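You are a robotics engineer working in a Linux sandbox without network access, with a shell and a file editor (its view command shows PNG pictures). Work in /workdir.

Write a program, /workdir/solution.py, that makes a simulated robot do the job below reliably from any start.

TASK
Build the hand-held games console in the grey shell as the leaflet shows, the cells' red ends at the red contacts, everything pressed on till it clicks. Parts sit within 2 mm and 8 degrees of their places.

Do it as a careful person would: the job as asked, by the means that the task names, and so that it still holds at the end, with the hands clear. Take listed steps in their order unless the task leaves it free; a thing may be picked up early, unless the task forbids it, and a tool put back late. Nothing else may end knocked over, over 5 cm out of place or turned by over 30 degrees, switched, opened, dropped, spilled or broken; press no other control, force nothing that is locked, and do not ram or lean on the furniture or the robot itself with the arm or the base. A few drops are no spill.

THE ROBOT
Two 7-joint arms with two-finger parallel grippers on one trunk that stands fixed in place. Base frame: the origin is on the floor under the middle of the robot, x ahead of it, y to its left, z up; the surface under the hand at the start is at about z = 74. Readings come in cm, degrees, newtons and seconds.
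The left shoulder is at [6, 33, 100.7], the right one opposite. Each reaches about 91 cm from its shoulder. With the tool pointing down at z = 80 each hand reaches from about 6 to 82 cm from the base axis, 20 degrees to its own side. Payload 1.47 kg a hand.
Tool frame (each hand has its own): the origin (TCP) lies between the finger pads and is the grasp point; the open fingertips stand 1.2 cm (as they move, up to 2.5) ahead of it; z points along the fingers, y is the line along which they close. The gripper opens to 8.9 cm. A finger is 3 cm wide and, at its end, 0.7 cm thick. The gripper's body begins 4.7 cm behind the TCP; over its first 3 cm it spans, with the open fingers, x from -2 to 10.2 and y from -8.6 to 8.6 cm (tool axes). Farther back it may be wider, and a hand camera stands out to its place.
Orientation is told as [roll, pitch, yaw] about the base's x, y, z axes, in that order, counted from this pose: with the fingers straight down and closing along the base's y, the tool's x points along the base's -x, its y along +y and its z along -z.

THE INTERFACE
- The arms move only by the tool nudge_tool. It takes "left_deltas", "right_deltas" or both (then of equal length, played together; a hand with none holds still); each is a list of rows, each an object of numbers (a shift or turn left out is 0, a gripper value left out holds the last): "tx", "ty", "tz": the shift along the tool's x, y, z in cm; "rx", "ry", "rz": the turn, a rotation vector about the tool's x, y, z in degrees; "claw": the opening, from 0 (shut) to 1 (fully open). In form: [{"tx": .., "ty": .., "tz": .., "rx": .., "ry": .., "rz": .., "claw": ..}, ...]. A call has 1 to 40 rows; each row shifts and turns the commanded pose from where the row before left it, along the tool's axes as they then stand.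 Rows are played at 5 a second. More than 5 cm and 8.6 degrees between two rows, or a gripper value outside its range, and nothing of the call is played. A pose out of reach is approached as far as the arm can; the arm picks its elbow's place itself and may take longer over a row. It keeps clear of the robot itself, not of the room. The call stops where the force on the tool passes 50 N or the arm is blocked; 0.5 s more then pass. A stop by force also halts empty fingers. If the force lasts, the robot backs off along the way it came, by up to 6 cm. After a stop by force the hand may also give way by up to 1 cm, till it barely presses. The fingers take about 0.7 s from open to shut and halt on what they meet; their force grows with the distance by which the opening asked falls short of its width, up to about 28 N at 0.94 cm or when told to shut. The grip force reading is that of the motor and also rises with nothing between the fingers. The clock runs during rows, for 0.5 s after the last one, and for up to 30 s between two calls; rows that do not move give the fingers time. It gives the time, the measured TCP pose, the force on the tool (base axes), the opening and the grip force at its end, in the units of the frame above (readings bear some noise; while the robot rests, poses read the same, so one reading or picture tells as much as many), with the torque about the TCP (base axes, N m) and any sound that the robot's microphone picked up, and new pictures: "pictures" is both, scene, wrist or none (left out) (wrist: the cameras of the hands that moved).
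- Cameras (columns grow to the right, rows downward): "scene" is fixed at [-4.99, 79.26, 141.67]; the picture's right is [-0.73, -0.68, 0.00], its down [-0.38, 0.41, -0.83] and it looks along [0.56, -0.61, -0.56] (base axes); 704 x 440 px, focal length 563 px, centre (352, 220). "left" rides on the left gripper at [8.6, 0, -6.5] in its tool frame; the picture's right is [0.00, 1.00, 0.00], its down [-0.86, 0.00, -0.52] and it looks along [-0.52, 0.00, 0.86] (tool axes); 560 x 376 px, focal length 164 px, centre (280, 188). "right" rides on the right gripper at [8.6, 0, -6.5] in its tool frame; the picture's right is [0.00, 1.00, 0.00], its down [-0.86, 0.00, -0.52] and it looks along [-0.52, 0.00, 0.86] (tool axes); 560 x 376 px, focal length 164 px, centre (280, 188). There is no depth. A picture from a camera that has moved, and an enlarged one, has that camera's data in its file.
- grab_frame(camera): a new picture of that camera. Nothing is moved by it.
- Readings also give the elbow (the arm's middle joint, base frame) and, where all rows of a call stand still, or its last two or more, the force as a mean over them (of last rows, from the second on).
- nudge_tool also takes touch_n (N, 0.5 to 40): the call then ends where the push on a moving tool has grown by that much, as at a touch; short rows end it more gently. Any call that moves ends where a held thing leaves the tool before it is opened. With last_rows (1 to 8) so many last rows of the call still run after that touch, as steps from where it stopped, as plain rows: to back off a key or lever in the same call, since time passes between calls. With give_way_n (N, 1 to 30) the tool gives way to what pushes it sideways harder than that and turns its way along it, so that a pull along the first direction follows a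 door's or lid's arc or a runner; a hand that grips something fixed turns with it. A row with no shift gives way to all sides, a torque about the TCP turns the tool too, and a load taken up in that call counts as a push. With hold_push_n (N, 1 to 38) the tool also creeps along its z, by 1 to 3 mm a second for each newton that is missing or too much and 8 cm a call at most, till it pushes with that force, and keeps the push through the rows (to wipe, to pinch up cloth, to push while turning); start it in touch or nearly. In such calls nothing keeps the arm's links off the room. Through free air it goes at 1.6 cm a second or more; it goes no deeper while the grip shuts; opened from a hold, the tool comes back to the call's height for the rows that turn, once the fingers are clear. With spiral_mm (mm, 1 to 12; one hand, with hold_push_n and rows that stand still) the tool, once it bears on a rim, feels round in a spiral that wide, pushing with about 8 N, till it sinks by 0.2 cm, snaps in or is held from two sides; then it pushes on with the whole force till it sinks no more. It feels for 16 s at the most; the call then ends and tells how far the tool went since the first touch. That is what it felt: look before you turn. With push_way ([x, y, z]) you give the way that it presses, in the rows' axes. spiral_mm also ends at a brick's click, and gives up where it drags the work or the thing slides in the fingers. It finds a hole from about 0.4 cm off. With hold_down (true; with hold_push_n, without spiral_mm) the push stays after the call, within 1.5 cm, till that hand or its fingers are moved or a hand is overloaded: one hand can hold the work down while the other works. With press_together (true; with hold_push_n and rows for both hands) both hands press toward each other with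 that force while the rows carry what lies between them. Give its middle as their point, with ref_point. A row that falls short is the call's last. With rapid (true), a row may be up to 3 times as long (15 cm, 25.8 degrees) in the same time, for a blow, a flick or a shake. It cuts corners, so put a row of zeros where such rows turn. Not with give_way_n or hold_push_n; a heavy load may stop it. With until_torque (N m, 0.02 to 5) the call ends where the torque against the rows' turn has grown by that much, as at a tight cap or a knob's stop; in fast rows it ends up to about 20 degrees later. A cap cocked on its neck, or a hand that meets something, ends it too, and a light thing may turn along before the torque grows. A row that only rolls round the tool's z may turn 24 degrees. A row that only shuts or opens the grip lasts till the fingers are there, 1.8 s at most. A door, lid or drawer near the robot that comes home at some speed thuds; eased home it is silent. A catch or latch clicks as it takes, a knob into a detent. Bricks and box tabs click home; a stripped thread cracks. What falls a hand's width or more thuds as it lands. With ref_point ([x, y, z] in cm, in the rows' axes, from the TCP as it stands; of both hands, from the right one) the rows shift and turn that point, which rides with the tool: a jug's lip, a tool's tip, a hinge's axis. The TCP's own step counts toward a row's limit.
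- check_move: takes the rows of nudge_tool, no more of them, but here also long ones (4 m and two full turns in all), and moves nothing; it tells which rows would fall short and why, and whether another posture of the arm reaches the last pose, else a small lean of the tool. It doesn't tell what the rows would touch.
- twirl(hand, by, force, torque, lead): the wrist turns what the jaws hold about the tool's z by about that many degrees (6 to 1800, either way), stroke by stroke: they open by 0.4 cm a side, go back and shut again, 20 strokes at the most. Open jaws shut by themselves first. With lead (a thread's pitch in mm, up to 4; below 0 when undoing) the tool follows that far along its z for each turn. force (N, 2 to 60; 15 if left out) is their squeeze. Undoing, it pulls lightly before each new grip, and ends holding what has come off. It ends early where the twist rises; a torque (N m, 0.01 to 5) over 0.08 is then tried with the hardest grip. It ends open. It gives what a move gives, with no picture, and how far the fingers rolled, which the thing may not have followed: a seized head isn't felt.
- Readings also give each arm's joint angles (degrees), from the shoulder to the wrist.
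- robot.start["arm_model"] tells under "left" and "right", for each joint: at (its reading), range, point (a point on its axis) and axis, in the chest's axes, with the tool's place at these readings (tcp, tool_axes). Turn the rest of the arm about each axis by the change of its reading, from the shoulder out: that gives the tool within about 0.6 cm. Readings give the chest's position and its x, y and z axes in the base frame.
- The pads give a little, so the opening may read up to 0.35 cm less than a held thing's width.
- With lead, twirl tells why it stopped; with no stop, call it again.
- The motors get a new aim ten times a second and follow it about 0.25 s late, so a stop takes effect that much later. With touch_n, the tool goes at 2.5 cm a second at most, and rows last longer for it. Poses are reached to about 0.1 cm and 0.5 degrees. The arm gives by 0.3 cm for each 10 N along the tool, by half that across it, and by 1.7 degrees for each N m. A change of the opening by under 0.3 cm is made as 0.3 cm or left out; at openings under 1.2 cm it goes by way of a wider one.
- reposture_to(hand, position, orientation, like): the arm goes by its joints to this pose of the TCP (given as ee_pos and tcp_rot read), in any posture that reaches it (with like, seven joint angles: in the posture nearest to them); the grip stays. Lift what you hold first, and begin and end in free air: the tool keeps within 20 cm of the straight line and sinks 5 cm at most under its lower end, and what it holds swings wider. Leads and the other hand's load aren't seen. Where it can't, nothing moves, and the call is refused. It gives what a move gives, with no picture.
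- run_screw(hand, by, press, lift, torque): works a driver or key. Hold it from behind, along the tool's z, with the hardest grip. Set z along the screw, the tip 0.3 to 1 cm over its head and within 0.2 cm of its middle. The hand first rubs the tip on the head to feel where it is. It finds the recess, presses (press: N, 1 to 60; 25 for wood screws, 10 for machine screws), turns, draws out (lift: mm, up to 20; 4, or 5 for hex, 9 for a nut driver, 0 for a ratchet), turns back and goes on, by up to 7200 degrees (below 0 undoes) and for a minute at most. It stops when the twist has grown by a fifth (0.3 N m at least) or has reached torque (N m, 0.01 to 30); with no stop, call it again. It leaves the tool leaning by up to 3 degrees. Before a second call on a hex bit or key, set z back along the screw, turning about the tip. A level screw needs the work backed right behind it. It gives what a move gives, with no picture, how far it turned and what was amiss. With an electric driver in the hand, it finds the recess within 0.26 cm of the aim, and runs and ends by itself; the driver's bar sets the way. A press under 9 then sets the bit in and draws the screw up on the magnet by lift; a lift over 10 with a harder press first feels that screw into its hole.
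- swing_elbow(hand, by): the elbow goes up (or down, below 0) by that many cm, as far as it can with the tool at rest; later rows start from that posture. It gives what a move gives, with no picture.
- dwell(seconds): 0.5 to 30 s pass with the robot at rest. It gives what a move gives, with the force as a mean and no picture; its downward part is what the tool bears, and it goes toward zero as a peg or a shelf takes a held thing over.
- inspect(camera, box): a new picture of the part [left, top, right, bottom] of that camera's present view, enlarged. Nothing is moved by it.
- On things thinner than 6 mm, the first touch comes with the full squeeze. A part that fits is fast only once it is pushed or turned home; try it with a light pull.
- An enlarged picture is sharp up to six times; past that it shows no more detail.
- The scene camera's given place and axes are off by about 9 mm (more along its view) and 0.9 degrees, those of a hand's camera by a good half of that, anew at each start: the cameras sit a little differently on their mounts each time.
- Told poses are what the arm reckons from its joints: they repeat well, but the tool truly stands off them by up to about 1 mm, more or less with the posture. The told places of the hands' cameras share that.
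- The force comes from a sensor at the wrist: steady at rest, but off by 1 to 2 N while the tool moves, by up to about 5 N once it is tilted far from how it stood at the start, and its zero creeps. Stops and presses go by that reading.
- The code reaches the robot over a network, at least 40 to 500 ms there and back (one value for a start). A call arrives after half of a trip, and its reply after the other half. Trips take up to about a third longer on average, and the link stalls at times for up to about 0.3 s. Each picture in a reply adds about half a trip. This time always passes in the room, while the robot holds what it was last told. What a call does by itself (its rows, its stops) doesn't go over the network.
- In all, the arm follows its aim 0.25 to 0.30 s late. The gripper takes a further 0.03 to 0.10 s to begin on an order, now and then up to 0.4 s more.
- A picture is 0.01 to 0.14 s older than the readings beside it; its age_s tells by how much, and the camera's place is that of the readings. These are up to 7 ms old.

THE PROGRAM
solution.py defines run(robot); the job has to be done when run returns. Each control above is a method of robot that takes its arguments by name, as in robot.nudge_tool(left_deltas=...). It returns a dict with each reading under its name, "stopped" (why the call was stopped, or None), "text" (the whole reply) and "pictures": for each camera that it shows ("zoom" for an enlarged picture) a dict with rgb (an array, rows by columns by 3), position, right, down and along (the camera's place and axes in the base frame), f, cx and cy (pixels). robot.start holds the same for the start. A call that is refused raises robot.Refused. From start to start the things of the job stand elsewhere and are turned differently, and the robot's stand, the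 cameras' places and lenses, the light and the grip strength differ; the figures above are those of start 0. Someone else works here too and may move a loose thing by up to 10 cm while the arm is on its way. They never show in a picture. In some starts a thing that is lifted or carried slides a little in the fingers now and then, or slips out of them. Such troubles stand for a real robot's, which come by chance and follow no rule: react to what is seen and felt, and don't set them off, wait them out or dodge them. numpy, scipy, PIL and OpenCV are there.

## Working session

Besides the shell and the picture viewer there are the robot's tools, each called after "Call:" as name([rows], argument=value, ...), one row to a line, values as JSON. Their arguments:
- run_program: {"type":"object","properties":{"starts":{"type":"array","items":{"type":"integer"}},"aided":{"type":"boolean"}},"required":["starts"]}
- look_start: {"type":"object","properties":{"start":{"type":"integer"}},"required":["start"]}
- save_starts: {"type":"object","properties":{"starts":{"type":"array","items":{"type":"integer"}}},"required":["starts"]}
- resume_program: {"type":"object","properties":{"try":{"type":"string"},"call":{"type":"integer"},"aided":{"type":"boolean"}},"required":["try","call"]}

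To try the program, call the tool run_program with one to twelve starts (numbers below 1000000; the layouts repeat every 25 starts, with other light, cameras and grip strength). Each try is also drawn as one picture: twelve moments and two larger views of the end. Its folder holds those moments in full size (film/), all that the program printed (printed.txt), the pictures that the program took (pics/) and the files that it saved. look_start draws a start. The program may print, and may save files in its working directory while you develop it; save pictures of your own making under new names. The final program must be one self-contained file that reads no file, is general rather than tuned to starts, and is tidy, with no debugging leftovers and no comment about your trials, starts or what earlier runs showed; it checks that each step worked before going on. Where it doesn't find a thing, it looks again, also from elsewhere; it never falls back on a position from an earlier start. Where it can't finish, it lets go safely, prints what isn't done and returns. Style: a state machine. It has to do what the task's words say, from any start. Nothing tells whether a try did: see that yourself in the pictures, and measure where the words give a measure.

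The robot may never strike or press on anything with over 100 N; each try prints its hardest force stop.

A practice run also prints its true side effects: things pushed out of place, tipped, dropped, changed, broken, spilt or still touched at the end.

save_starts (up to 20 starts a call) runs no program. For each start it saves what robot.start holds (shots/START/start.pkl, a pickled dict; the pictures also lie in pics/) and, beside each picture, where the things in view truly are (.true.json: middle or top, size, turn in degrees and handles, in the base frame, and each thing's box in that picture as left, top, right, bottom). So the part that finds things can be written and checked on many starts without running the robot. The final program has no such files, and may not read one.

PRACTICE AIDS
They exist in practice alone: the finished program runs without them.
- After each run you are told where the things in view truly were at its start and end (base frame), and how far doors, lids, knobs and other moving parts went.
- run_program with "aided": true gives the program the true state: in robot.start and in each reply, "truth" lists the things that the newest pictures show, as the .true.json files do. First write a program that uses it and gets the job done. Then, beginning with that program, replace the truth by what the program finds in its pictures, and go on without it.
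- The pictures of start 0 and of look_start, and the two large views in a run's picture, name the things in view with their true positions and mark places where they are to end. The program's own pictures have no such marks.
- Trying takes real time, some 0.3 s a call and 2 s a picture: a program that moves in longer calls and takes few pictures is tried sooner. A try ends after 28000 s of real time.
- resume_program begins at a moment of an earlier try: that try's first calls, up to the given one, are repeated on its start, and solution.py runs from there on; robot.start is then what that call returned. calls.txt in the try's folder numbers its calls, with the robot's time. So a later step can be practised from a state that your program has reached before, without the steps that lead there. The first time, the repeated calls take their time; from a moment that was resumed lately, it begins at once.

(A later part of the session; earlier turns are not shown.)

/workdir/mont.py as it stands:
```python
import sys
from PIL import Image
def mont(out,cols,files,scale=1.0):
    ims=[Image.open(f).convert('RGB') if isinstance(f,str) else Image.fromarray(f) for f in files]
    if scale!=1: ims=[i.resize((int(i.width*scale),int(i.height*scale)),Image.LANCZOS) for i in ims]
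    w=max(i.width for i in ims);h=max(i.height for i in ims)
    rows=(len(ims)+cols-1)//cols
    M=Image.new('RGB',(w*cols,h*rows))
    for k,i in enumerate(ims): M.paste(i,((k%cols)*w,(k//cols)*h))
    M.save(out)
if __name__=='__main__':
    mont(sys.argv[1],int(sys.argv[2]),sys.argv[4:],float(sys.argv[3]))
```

```bash
cd /workdir; R=$(ls -d runs/* | tail -1); head -24 $R/printed.txt | cut -c1-220; grep -c shot $R/printed.txt; grep -i refus $R/printed.txt; grep shot $R/printed.txt | awk '{printf "%s:%s%s ",$2,$3,$4}'
```

```text
post [ 40 -28 100] -20 [   8.  -26.    0.  136.    0.   70. -152.] 1.4 [39.98, -27.98, 99.97] [0.1, 0.2, -20.1] [9.9, -25.8, -1.4, 136.3, -0.4, 69.6, -151.1] None 2.1
post [61.8  9.  84. ] 20 [  23.   34.    0.   91.   -0.   55. -137.] 3.0 [61.79, 9.1, 83.96] [0.3, 0.2, 19.9] [23.3, 34.0, -0.1, 91.0, 0.0, 55.3, -136.9] None 2.4
shot 0 shell 409.8 rt1.0
post [53.7  6.1 84. ] 110 [ 29.  23.   0. 108.  -0.  49. -41.] 5.8 [53.66, 6.08, 84.02] [-0.1, -0.1, 110.0] [30.1, 23.1, -0.7, 108.3, 0.2, 48.6, -40.6] None 3.8
shot 1 shell 562.2 rt1.5
post [53.7  6.1 84. ] 200 [ 29.  23.   0. 108.  -0.  49.  49.] 8.5 [53.7, 6.04, 84.02] [0.0, 0.1, -160.1] [31.0, 23.2, -1.7, 108.3, 0.8, 48.5, 48.9] None 3.7
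shot 2 shell 561.9 rt0.9
post [53.7  6.1 84. ] 290 [ 29.  23.   0. 108.  -0.  49. 139.] 11.2 [53.67, 6.07, 84.02] [0.0, 0.2, -69.8] [31.5, 23.3, -2.2, 108.1, 1.0, 48.8, 139.0] None 3.0
shot 3 shell 562.2 rt1.3
post [65.1 -2.  84. ] 290 [ 31.  53.   0.  59.  -0.  68. 141.] 13.1 [65.12, -1.98, 83.98] [-0.1, 0.0, -69.9] [31.7, 52.5, -2.0, 59.6, 1.8, 67.9, 139.9] None 2.3
shot 4 shell 409.8 rt1.0
post [62.2  6.1 84. ] 200 [26. 37.  0. 86. -0. 57. 46.] 15.9 [62.19, 6.08, 84.05] [0.3, -0.1, -160.1] [24.4, 36.8, 1.4, 86.5, -0.7, 56.6, 45.9] None 3.6
shot 5 shell 562.6 rt1.1
post [62.2  6.1 84. ] 110 [ 26.  37.   0.  86.  -0.  57. -44.] 18.5 [62.21, 6.07, 84.04] [0.1, 0.2, 110.1] [24.1, 36.9, 1.9, 86.4, -1.1, 56.6, -43.7] None 3.9
shot 6 shell 563.8 rt1.5
post [62.2  6.1 84. ] 20 [  26.   37.    0.   86.   -0.   57. -134.] 21.2 [62.2, 6.07, 84.02] [-0.2, 0.1, 20.0] [24.1, 36.9, 1.9, 86.4, -1.1, 56.7, -133.8] None 3.4
shot 7 shell 562.6 rt0.9
post [70.2  6.1 84. ] 100 [ 23.  56.   0.  54.  -0.  70. -57.] 23.7 [70.16, 6.14, 83.97] [0.2, 0.0, 99.9] [22.2, 55.6, 1.0, 54.1, -0.8, 70.4, -57.1] None 2.9
shot 8 shell 560.2 rt1.4
post [70.2  6.1 84. ] 290 [ 23.  56.   0.  54.  -0.  70. 133.] 28.3 [70.21, 6.12, 84.0] [0.0, 0.0, -70.0] [23.8, 55.6, -2.2, 54.0, 1.9, 70.4, 131.9] None 5.6
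shot 9 shell 561.8 rt1.0
post [52.5 13.  81. ] 280 [ 23.  20.   0. 120.  -0.  41. 123.] 30.5 [52.46, 12.98, 81.01] [0.2, -0.2, -80.0] [22.0, 19.4, 1.3, 119.9, -0.6, 40.4, 123.7] None 3.0
shot 10 shell 766.2 rt1.5
post [54.9 -0.8 81. ] 100 [ 35.  34.   0.  96.  -0.  50. -45.] 34.6 [54.91, -0.81, 80.99] [0.1, -0.1, 99.9] [33.4, 34.2, 1.6, 96.2, -1.2, 49.7, -44.7] None 5.4
74
0:shell409.8 1:shell562.2 2:shell561.9 3:shell562.2 4:shell409.8 5:shell562.6 6:shell563.8 7:shell562.6 8:shell560.2 9:shell561.8 10:shell766.2 11:shell765.3 12:shell766.8 13:whitekey 14:whitekey 15:whitekey 16:whitekey 17:whitekey 18:greenmain 19:greenmain 20:greenmain 21:greenmain 22:greenmain 23:blackdirection 24:blackdirection 25:blackdirection 26:blackdirection 27:blackdirection 28:orangegrip 29:orangegrip 30:orangegrip 31:orangegrip 32:orangegrip 33:creamcell 34:creamcell 35:creamcell 36:creamcell 37:creamcell 38:teallithium 39:teallithium 40:teallithium 41:teallithium 42:teallithium 43:greythumb 44:greythumb 45:greythumb 46:greythumb 47:greythumb 48:redbutton 49:redbutton 50:redbutton 51:redbutton 52:redbutton 53:purplekey 54:purplekey 55:purplekey 56:purplekey 57:purplekey 58:bluecomputer 59:bluecomputer 60:bluecomputer 61:bluecomputer 62:bluecomputer 63:yellowbutton 64:yellowbutton 65:yellowbutton 66:yellowbutton 67:yellowbutton 68:creamgrip 69:creamgrip 70:creamgrip 71:creamgrip 72:blackscreen 73:blackscreen 
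```

```bash
cd /workdir; cat > showshots.py <<'E'
import pickle,sys,glob
import numpy as np
from mont import mont
run=sys.argv[1]; 
if not run.startswith('runs'): run=glob.glob('runs/%03d_*'%int(run))[0]
S=pickle.load(open(run+'/shots.pkl','rb'))
idx=[int(i) for i in sys.argv[4:]] or range(len(S))
g=(255*(np.arange(256)/255)**0.6).astype('u1')
mont('v/a.png',int(sys.argv[2]),[g[S[i]['rgb']] for i in idx],float(sys.argv[3]))
E
python3 showshots.py 6 3 1 13 14 15 18 19 20 53 54 55 58 59 60; cp v/a.png v/b.png;  python3 showshots.py 6 3 1 0 1 3 4 5 6 10 11 12
```

```text
(no output)
```

View /workdir/v/a.png

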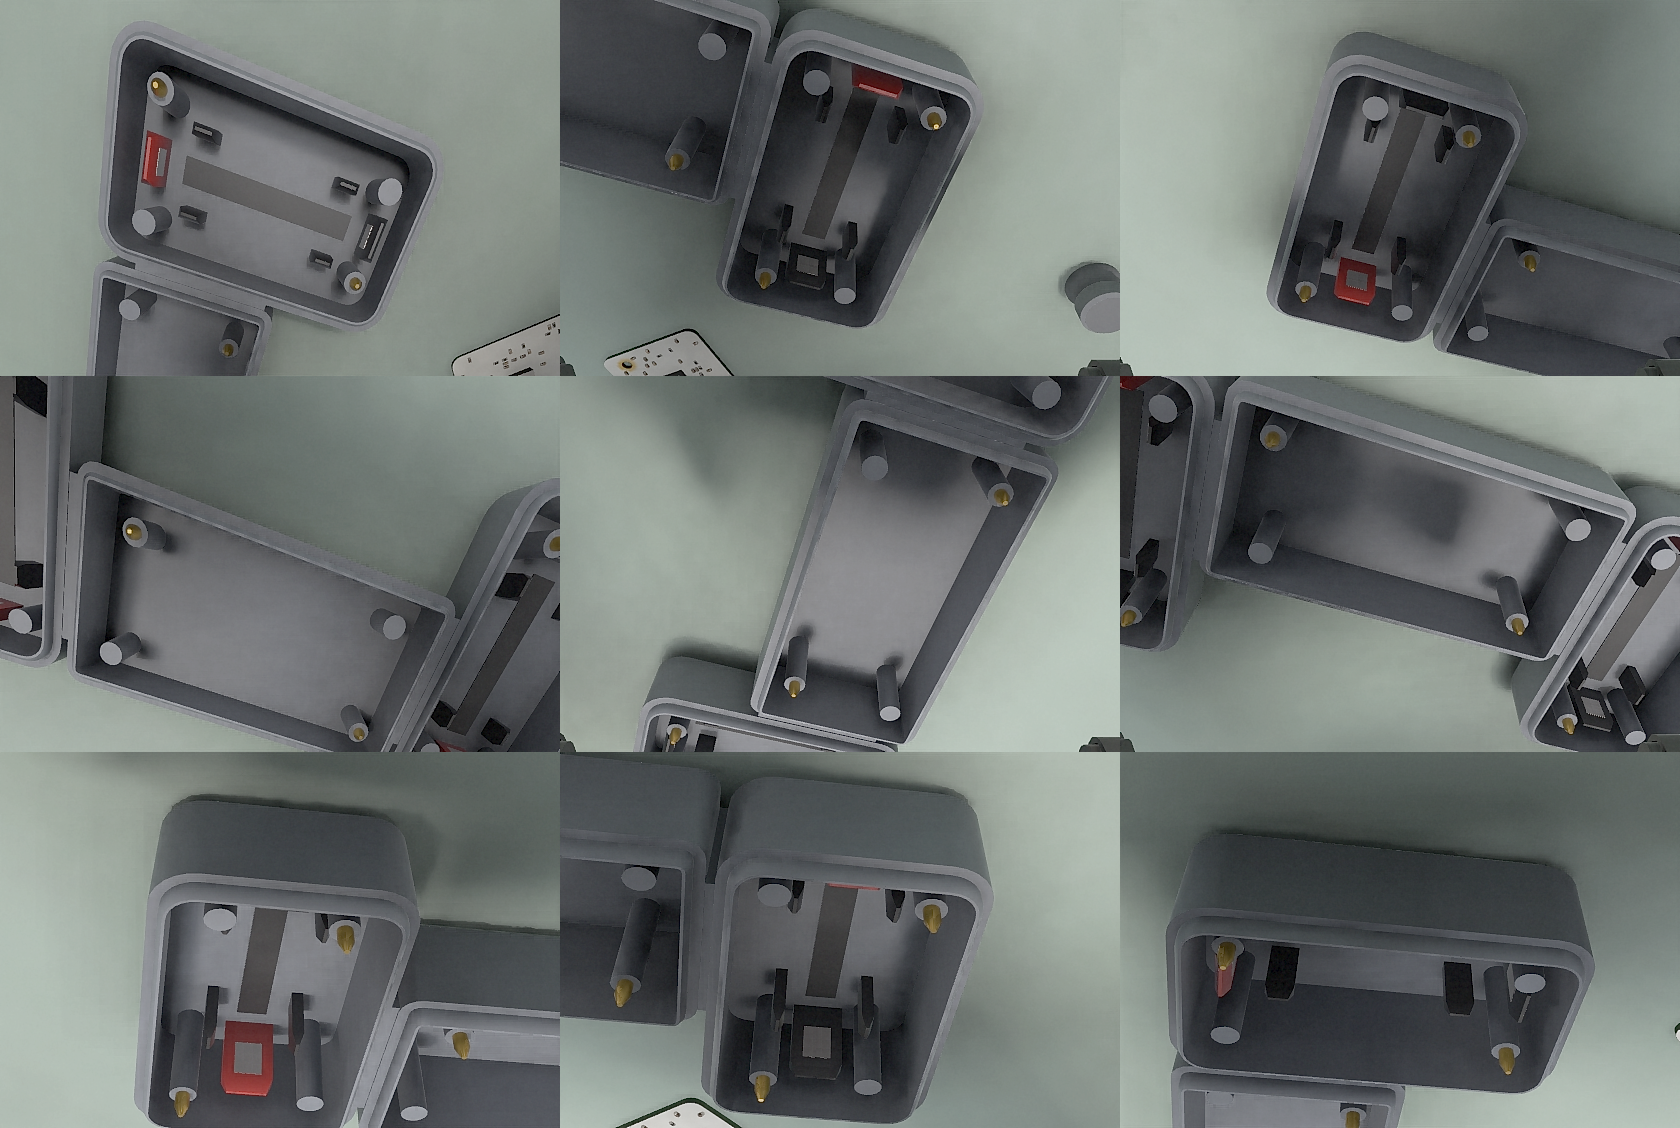

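View /workdir/v/b.png

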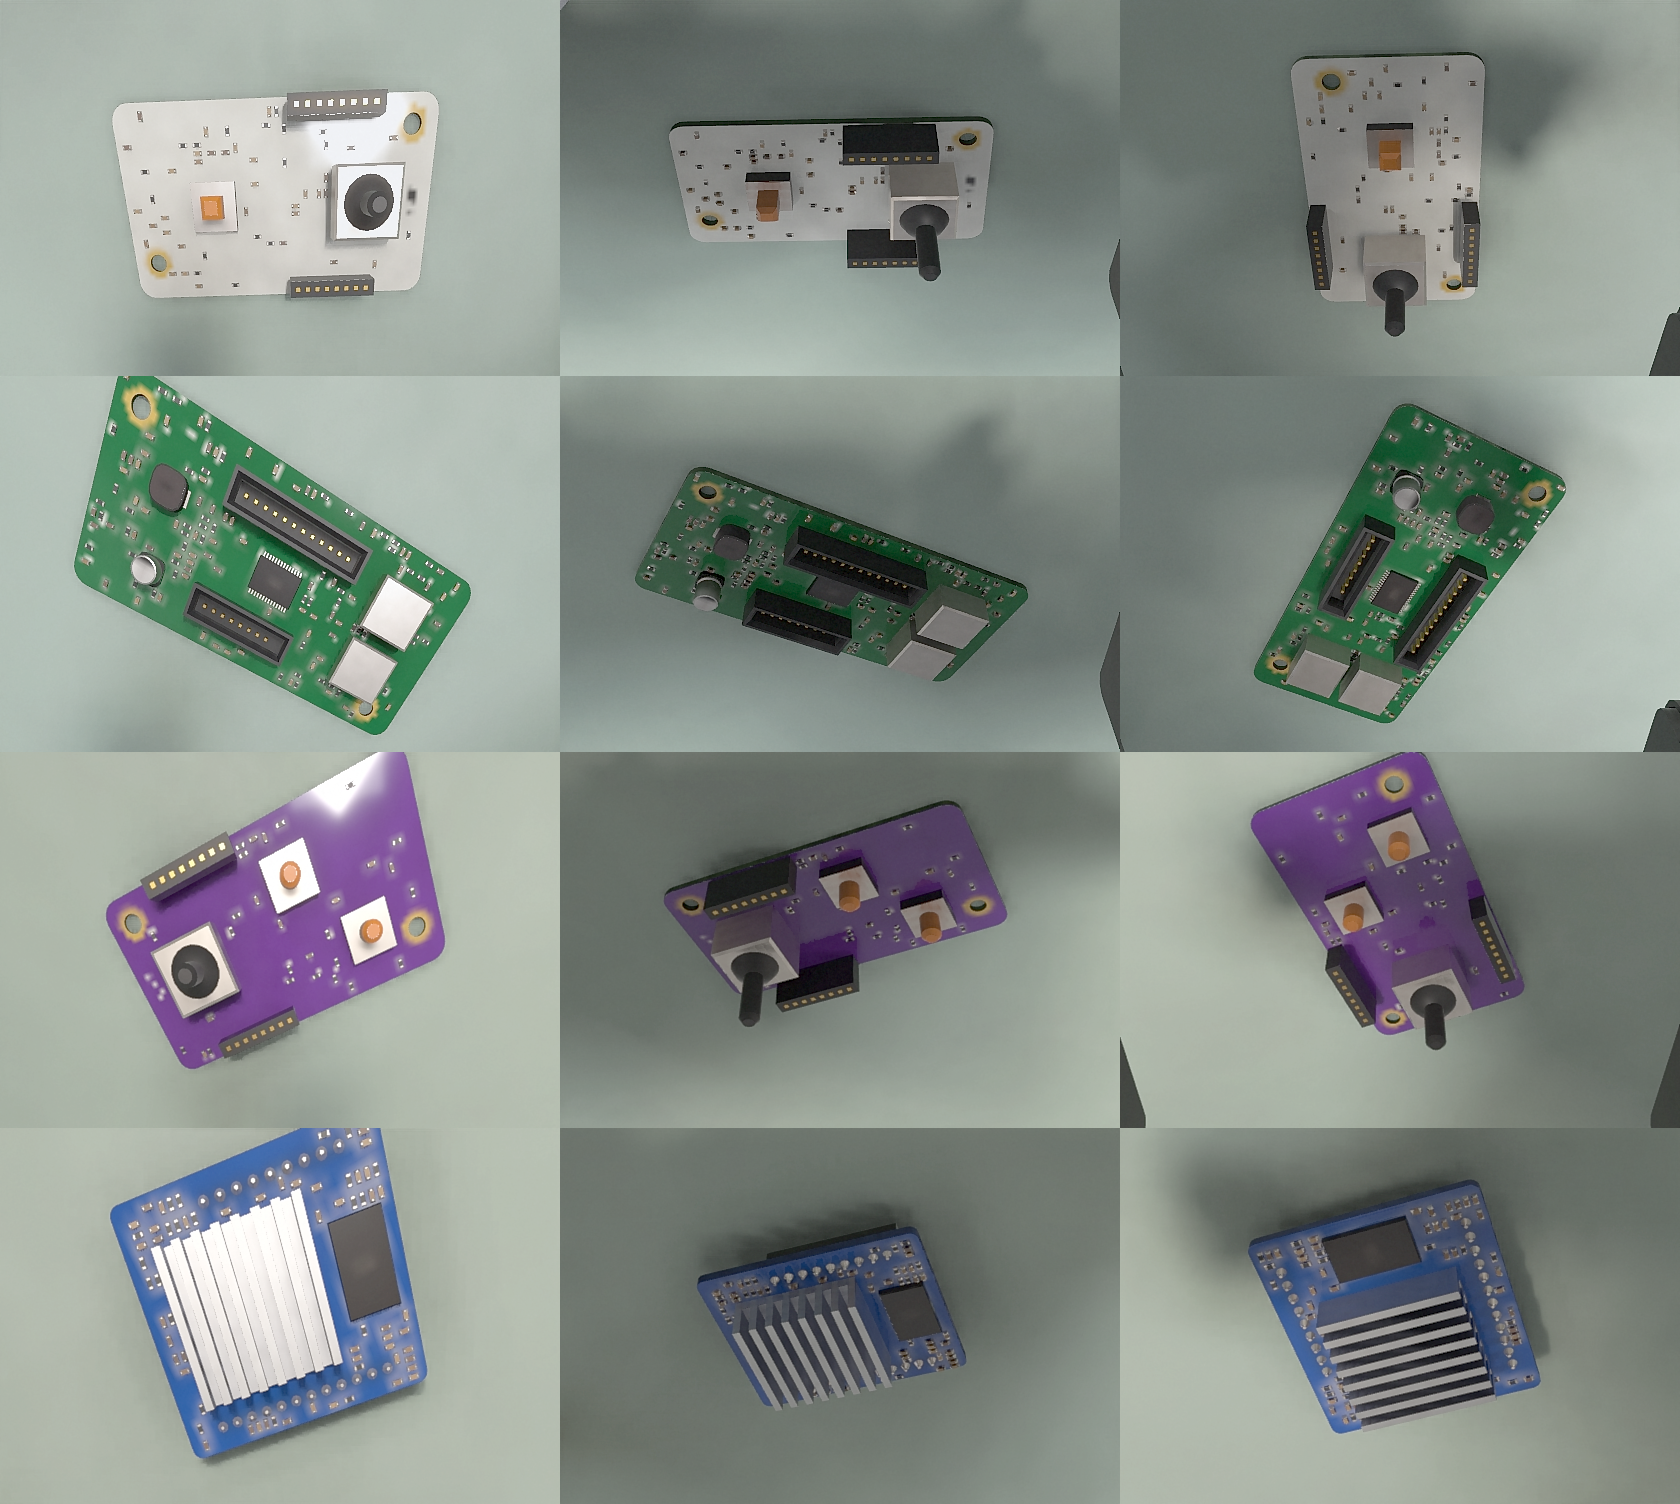

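```bash
cd /workdir; python3 showshots.py 6 4 0.85 23 24 25 43 44 45 38 39 48 49 50 51 64 65 66 67 28 29 30 33 68 69 72 73
```

```text
(no output)
```

View /workdir/v/a.png

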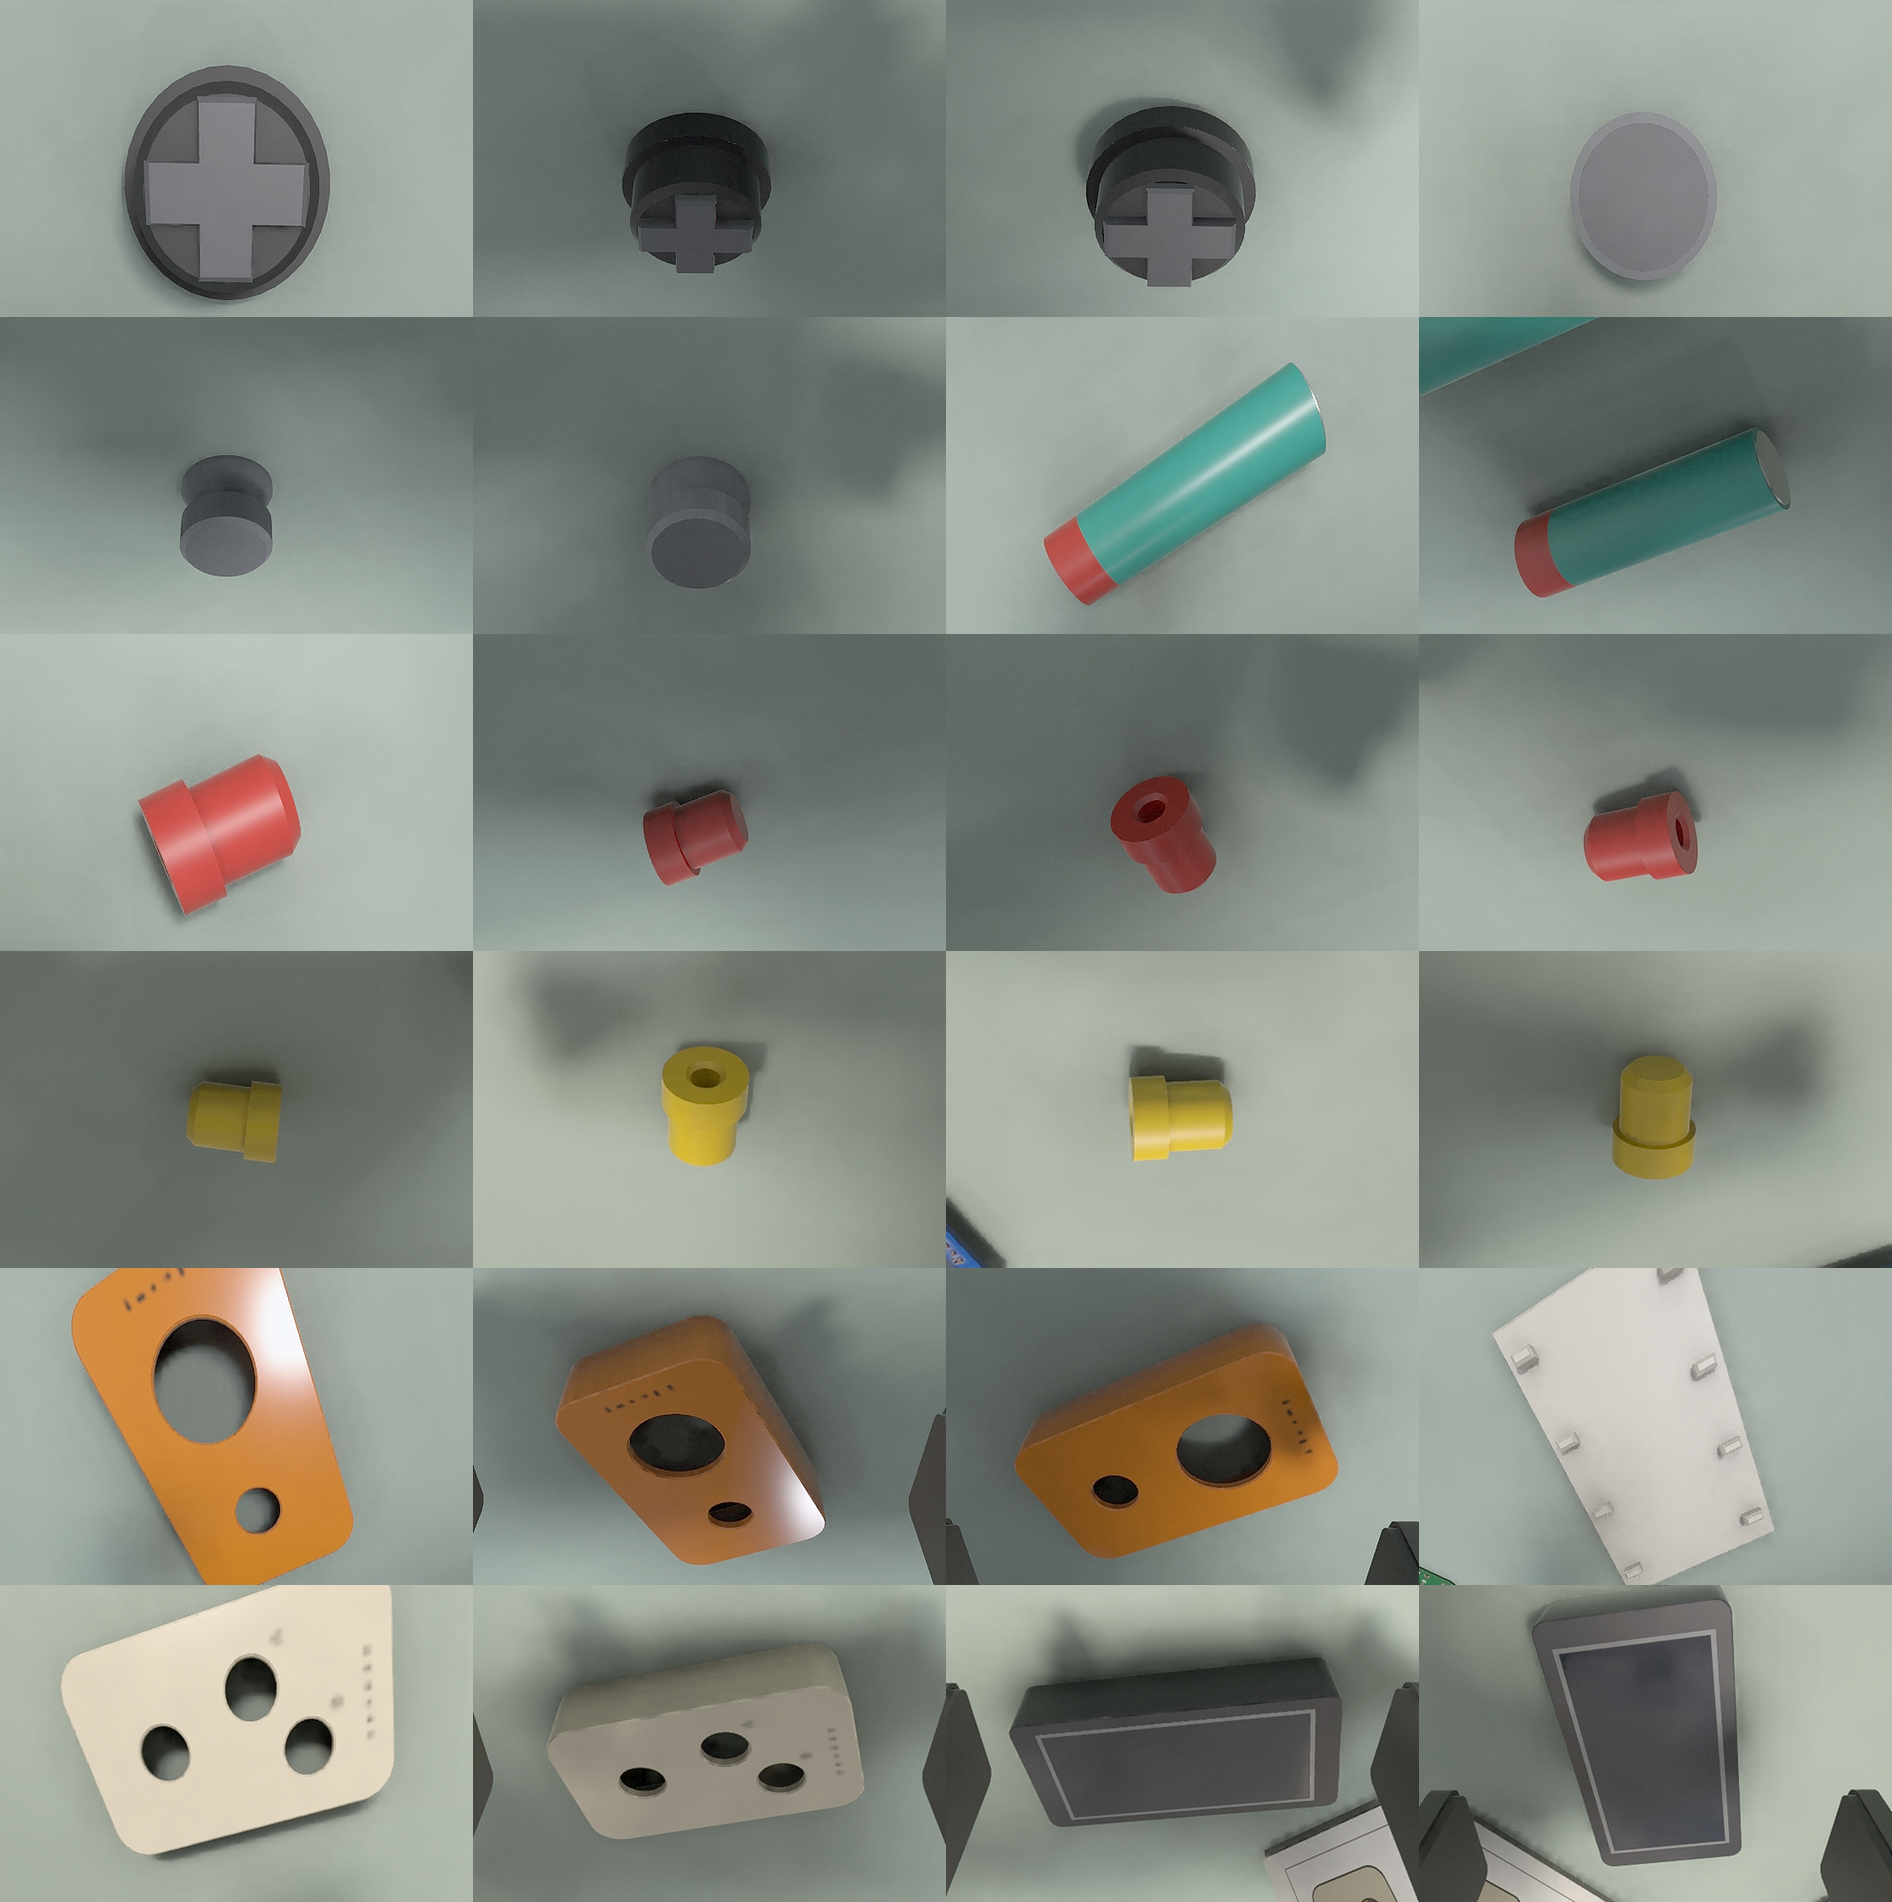

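```bash
cd /workdir
cat > sift.py <<'E'
import numpy as np,cv2,pickle
from scipy.optimize import least_squares
from scipy.spatial.transform import Rotation as Rot
from mont import mont
S=pickle.load(open('runs/006_start0/shots.pkl','rb'))
def cam(P,c):
    R=Rot.from_matrix(np.array([P['right'],P['down'],P['along']]).T).as_matrix()
    return R@Rot.from_rotvec(c[3:]).as_matrix(),P['position']+R@c[:3]
def proj(P,c,X):
    R,t=cam(P,c); v=(X-t)@R
    return v[...,:2]/v[...,2:]*P['f']+[P['cx'],P['cy']]
def back(P,c,uv,z):
    R,t=cam(P,c); d=np.c_[(uv-[P['cx'],P['cy']])/P['f'],np.ones(len(uv))]@R.T
    return t+d*((z-t[2])/d[:,2])[:,None]
def rect(P,c,ctr,yaw,z,hx,hy,res):
    u,v=np.meshgrid(np.arange(-hx,hx,res),np.arange(hy,-hy,-res)); a=np.radians(yaw)
    X=np.stack([ctr[0]+u*np.cos(a)-v*np.sin(a),ctr[1]+u*np.sin(a)+v*np.cos(a),0*u+z],-1)
    uv=proj(P,c,X)-.5
    return cv2.remap(P['rgb'],uv[...,0].astype('f'),uv[...,1].astype('f'),cv2.INTER_CUBIC),X
if __name__=='__main__':
  out={}
  for h,groups in (('left',[(range(13,18),(55.3,18.8),74.16),(range(18,23),(67.1,35.7),74.16)]),('right',[(range(53,58),(41.7,-28.9),74.16),(range(58,63),(61,-20.4),74.6)])):
    c=np.zeros(6)
    for it in range(3):
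      M=[]
      for gi,(idx,ctr,z) in enumerate(groups):
        F={}
        for i in idx:
            im,X=rect(S[i],c,ctr,0,z,6,6,0.015)
            g=cv2.createCLAHE(3).apply(cv2.cvtColor(im,cv2.COLOR_RGB2GRAY))
            k,d=cv2.SIFT_create(contrastThreshold=0.02).detectAndCompute(g,None)
            p=np.array([a.pt for a in k]); W=np.c_[ctr[0]-6+p[:,0]*.015,ctr[1]+6-p[:,1]*.015,np.full(len(p),z)]
            F[i]=(W,d,proj(S[i],c,W))
        for i in idx:
          for j in idx:
            if j<=i: continue
            m=[a for a,b in cv2.BFMatcher().knnMatch(F[i][1],F[j][1],k=2) if a.distance<.8*b.distance]
            a=[q.queryIdx for q in m];b=[q.trainIdx for q in m]
            if len(a)<8: continue
            A,inl=cv2.estimateAffine2D(F[i][0][a,:2].astype('f'),F[j][0][b,:2].astype('f'),ransacReprojThreshold=0.04)
            inl=inl.ravel()>0
            if inl.sum()>=8 and np.abs(A[:,:2]-np.eye(2)).max()<.15: M.append((i,j,F[i][2][a][inl],F[j][2][b][inl],gi))
      def res(x): return np.concatenate([(back(S[i],x[:6],a,(74.16,x[6])[g and h=='right'])-back(S[j],x[:6],b,(74.16,x[6])[g and h=='right']))[:,:2].ravel() for i,j,a,b,g in M])
      r=least_squares(res,np.r_[c,74.6],loss='soft_l1',f_scale=.02); c=r.x[:6]
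      print(h,len(M),len(r.fun),np.round(c[:3],3),np.round(np.degrees(c[3:]),3),r.x[6],np.median(np.abs(r.fun)))
    out[h]=c
  pickle.dump(out,open('cal006.pkl','wb'))
E
python3 sift.py
cat > rectv.py <<'E'
from sift import *
C=pickle.load(open('cal006.pkl','rb'))
g=(255*(np.arange(256)/255)**0.6).astype('u1')
def rv(i,ctr,yaw,z,hx,hy,res=0.0125):
    im,_=rect(S[i],C[S[i]['hand']],ctr,yaw,74+z,hx,hy,res); im=np.ascontiguousarray(g[im]); o=im.copy()
    for x in np.arange(-np.floor(hx),hx):
        u=int(round((x+hx)/res)); cv2.line(o,(u,0),(u,9999),(0,255,255) if x else (255,0,0)); cv2.putText(im,'%d'%x,(u+2,12),0,.4,(255,0,0))
    for y in np.arange(-np.floor(hy),hy):
        u=int(round((hy-y)/res)); cv2.line(o,(0,u),(9999,u),(0,255,255) if y else (255,0,0)); cv2.putText(im,'%d'%y,(2,u-2),0,.4,(255,0,0))
    return cv2.addWeighted(im,.75,o,.25,0)
if __name__=='__main__':
    mont('v/a.png',4,[rv(13,(55.3,18.8),46,.16,3,4.8),rv(53,(41.7,-28.9),150,.16,3,4.8),rv(28,(51.8,52.1),19,1.9,3,4.8),rv(68,(69.3,-33.7),134,1.9,3,4.8)])
    mont('v/b.png',2,[rv(18,(67.1,35.7),126,.8,5.6,3),rv(58,(61,-20.4),-119,.6,3,3),rv(73,(71.8,-12.1),-125,1.9,5.6,3),rv(4,(62.2,6.1),-177,2.3,5.6,5)])
E
python3 rectv.py
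```

```text
left 8 230 [ 0.392 -0.693  0.331] [ 0.393 -0.538 -0.316] 74.6 0.018207687274916395
left 7 210 [ 0.262 -0.718  0.321] [ 0.313 -0.07  -0.086] 74.6 0.01908700513436301
left 10 296 [ 0.278 -0.694  0.328] [ 0.38  -0.116 -0.151] 74.6 0.020280981472190263
right 2 48 [-0.018  0.018  0.422] [ 0.12   0.213 -0.285] 74.6 0.01188164348549492
right 2 40 [0.259 0.004 0.203] [-0.022 -1.256  2.212] 75.09262337388888 0.004340049871577989
right 2 64 [-0.031 -0.046  0.407] [-0.095  0.273 -0.444] 74.6 0.004651636287036354
```

View /workdir/v/a.png

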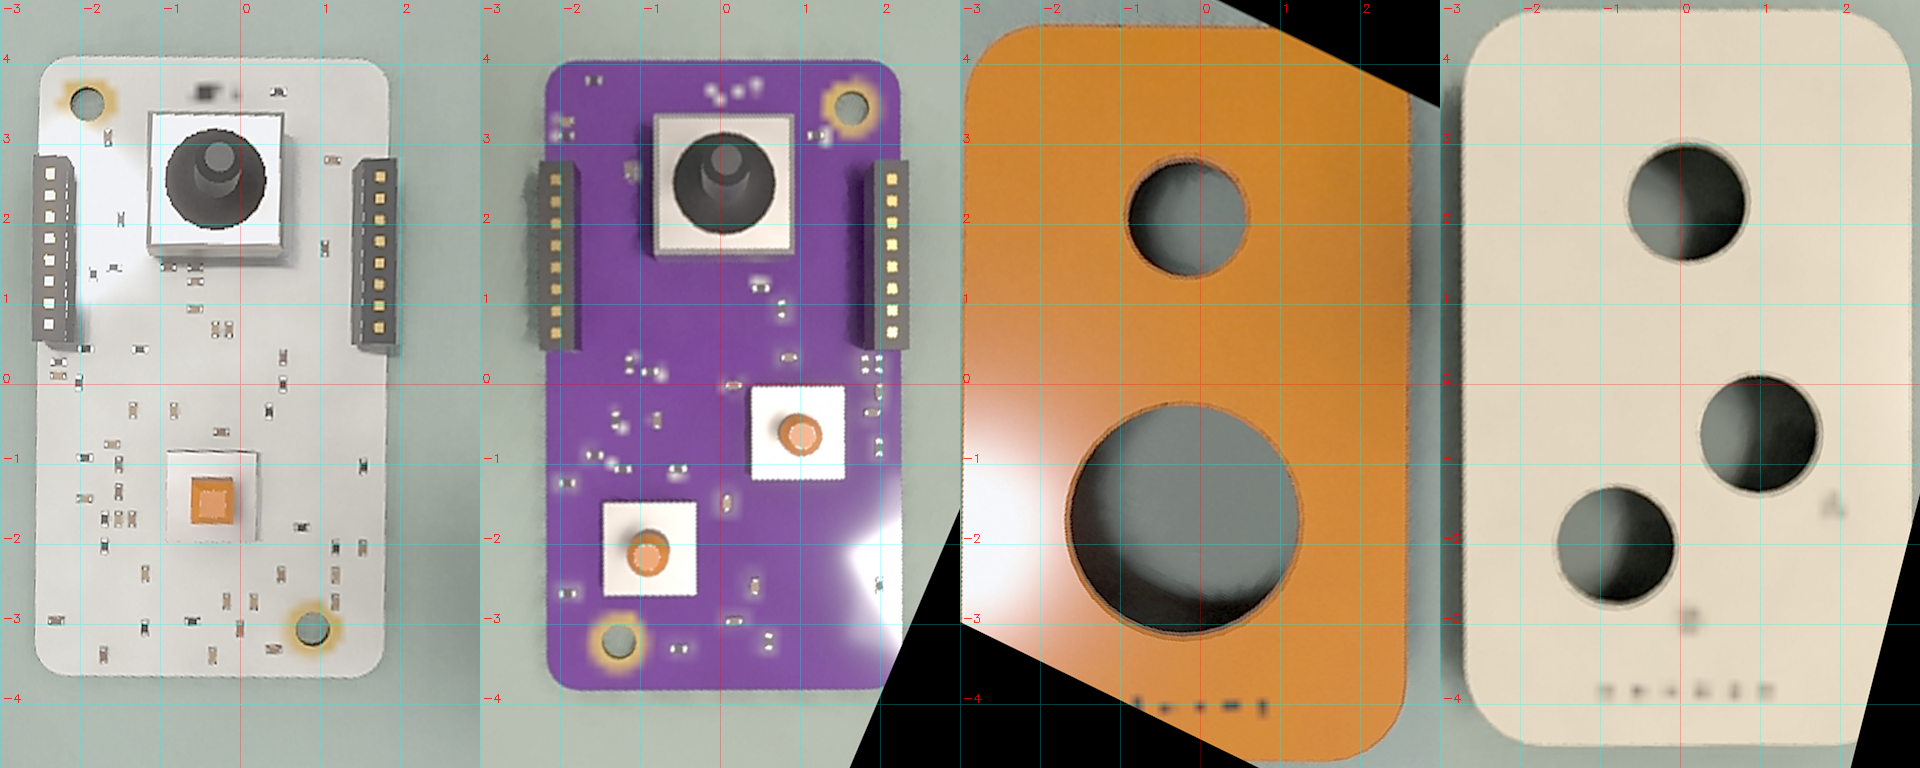

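View /workdir/v/b.png

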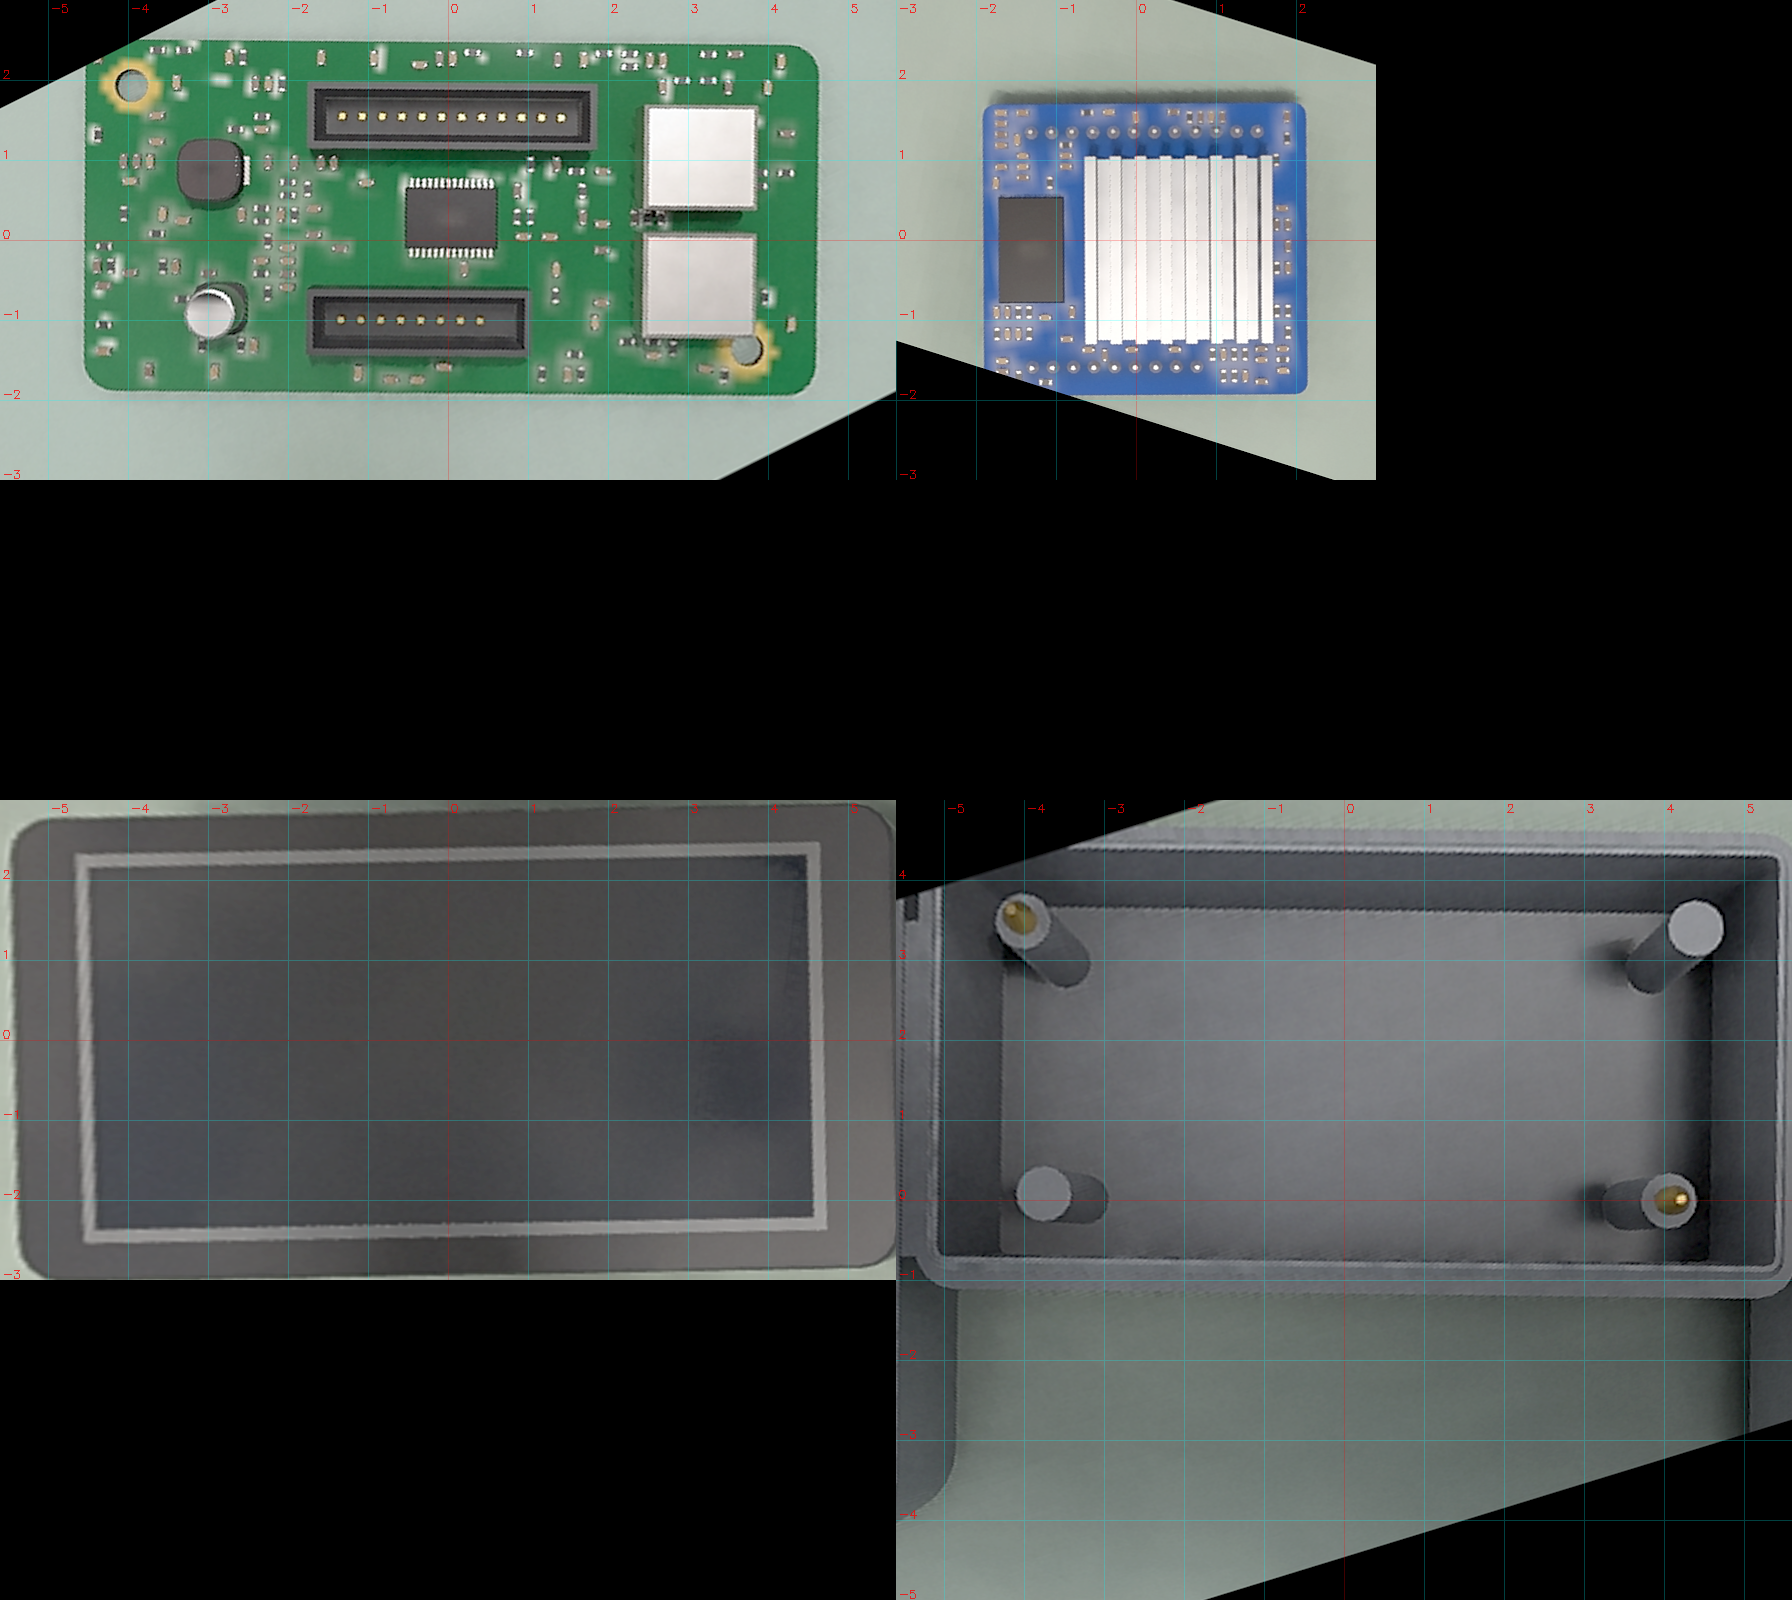

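```bash
cd /workdir; cat > t.py <<'E'
from rectv import *
np.set_printoptions(precision=3,suppress=True)
for i in [0,3,9,13,18,28,53,60,70]:
    P=S[i];p,R=P['pose'];Rc=np.array([P['right'],P['down'],P['along']]).T
    print(i,R.T@(P['position']-p),(R.T@Rc).ravel(),P['cx'],P['cy'],P['f'],np.round(P['box'],2))
S4=pickle.load(open('runs/004_start0/shots.pkl','rb'))
g=(255*(np.arange(256)/255)**0.4).astype('u1')
ims=[rv(0,(53.7,5.65),-177,2.3,3.5,5.2,.0125)]
# fingers rectified on the plane x=1.5 of the tool
for k in (7,8,9):
    P=S4[k];p,R=P['pose'];res=.0125
    y,z=np.meshgrid(np.arange(-5,5,res),np.arange(3.5,-4,-res))
    uv=proj(P,C['left'],p+np.stack([0*y+1.5,y,z],-1)@R.T)-.5
    im=g[cv2.remap(P['rgb'],uv[...,0].astype('f'),uv[...,1].astype('f'),cv2.INTER_CUBIC)]
    for a in range(-4,5): cv2.line(im,(int((a+5)/res),0),(int((a+5)/res),999),(0,200,200) if a else (255,0,0))
    for a in range(-3,4): cv2.line(im,(0,int((3.5-a)/res)),(999,int((3.5-a)/res)),(0,200,200) if a else (255,0,0))
    ims.append(im); print(P['gap'])
mont('v/a.png',2,ims)
E
python3 t.py
```

```text
0 [ 8.77  -0.011 -6.45 ] [ 0.    -0.857 -0.516  1.     0.001 -0.001  0.001 -0.515  0.857] 283.6 434.2 409.8 [166.48  14.17 390.61 164.66]
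3 [ 8.585 -0.132 -6.48 ] [-0.001 -0.856 -0.517  1.     0.001 -0.002  0.002 -0.517  0.856] 278.6 182.7 562.2 [198.71 134.73 362.06 244.4 ]
9 [ 8.599 -0.148 -6.49 ] [ 0.    -0.856 -0.517  1.     0.001 -0.002  0.002 -0.517  0.856] 280.5 182.2 561.8 [198.1  134.85 361.58 244.61]
13 [ 8.843  0.019 -6.419] [ 0.    -0.856 -0.516  1.    -0.001  0.001 -0.001 -0.516  0.856] 280.8 464.8 461.0 [180.11  22.59 379.34 156.36]
18 [ 8.747  0.029 -6.445] [ 0.    -0.857 -0.516  1.    -0.     0.001 -0.001 -0.516  0.857] 280.4 462.0 454.1 [178.7   21.09 381.01 156.92]
28 [ 8.731  0.094 -6.5  ] [ 0.001 -0.857 -0.516  1.     0.     0.001 -0.001 -0.516  0.857] 277.6 434.8 412.3 [169.57  15.   392.33 164.57]
53 [ 8.652 -0.033 -6.555] [ 0.    -0.855 -0.519  1.     0.     0.     0.    -0.519  0.855] 280.4 464.9 462.7 [180.57  23.23 379.07 156.5 ]
60 [ 8.616 -0.008 -6.52 ] [ 0.    -0.856 -0.518  1.     0.     0.    -0.    -0.518  0.856] 276.7 86.8 982.2 [233.76 173.53 327.29 236.33]
70 [ 8.58  -0.038 -6.51 ] [ 0.    -0.855 -0.518  1.    -0.     0.001 -0.001 -0.518  0.855] 280.5 123.4 556.2 [197.28 151.61 362.4  262.48]
5.28
2.68
0.0
```

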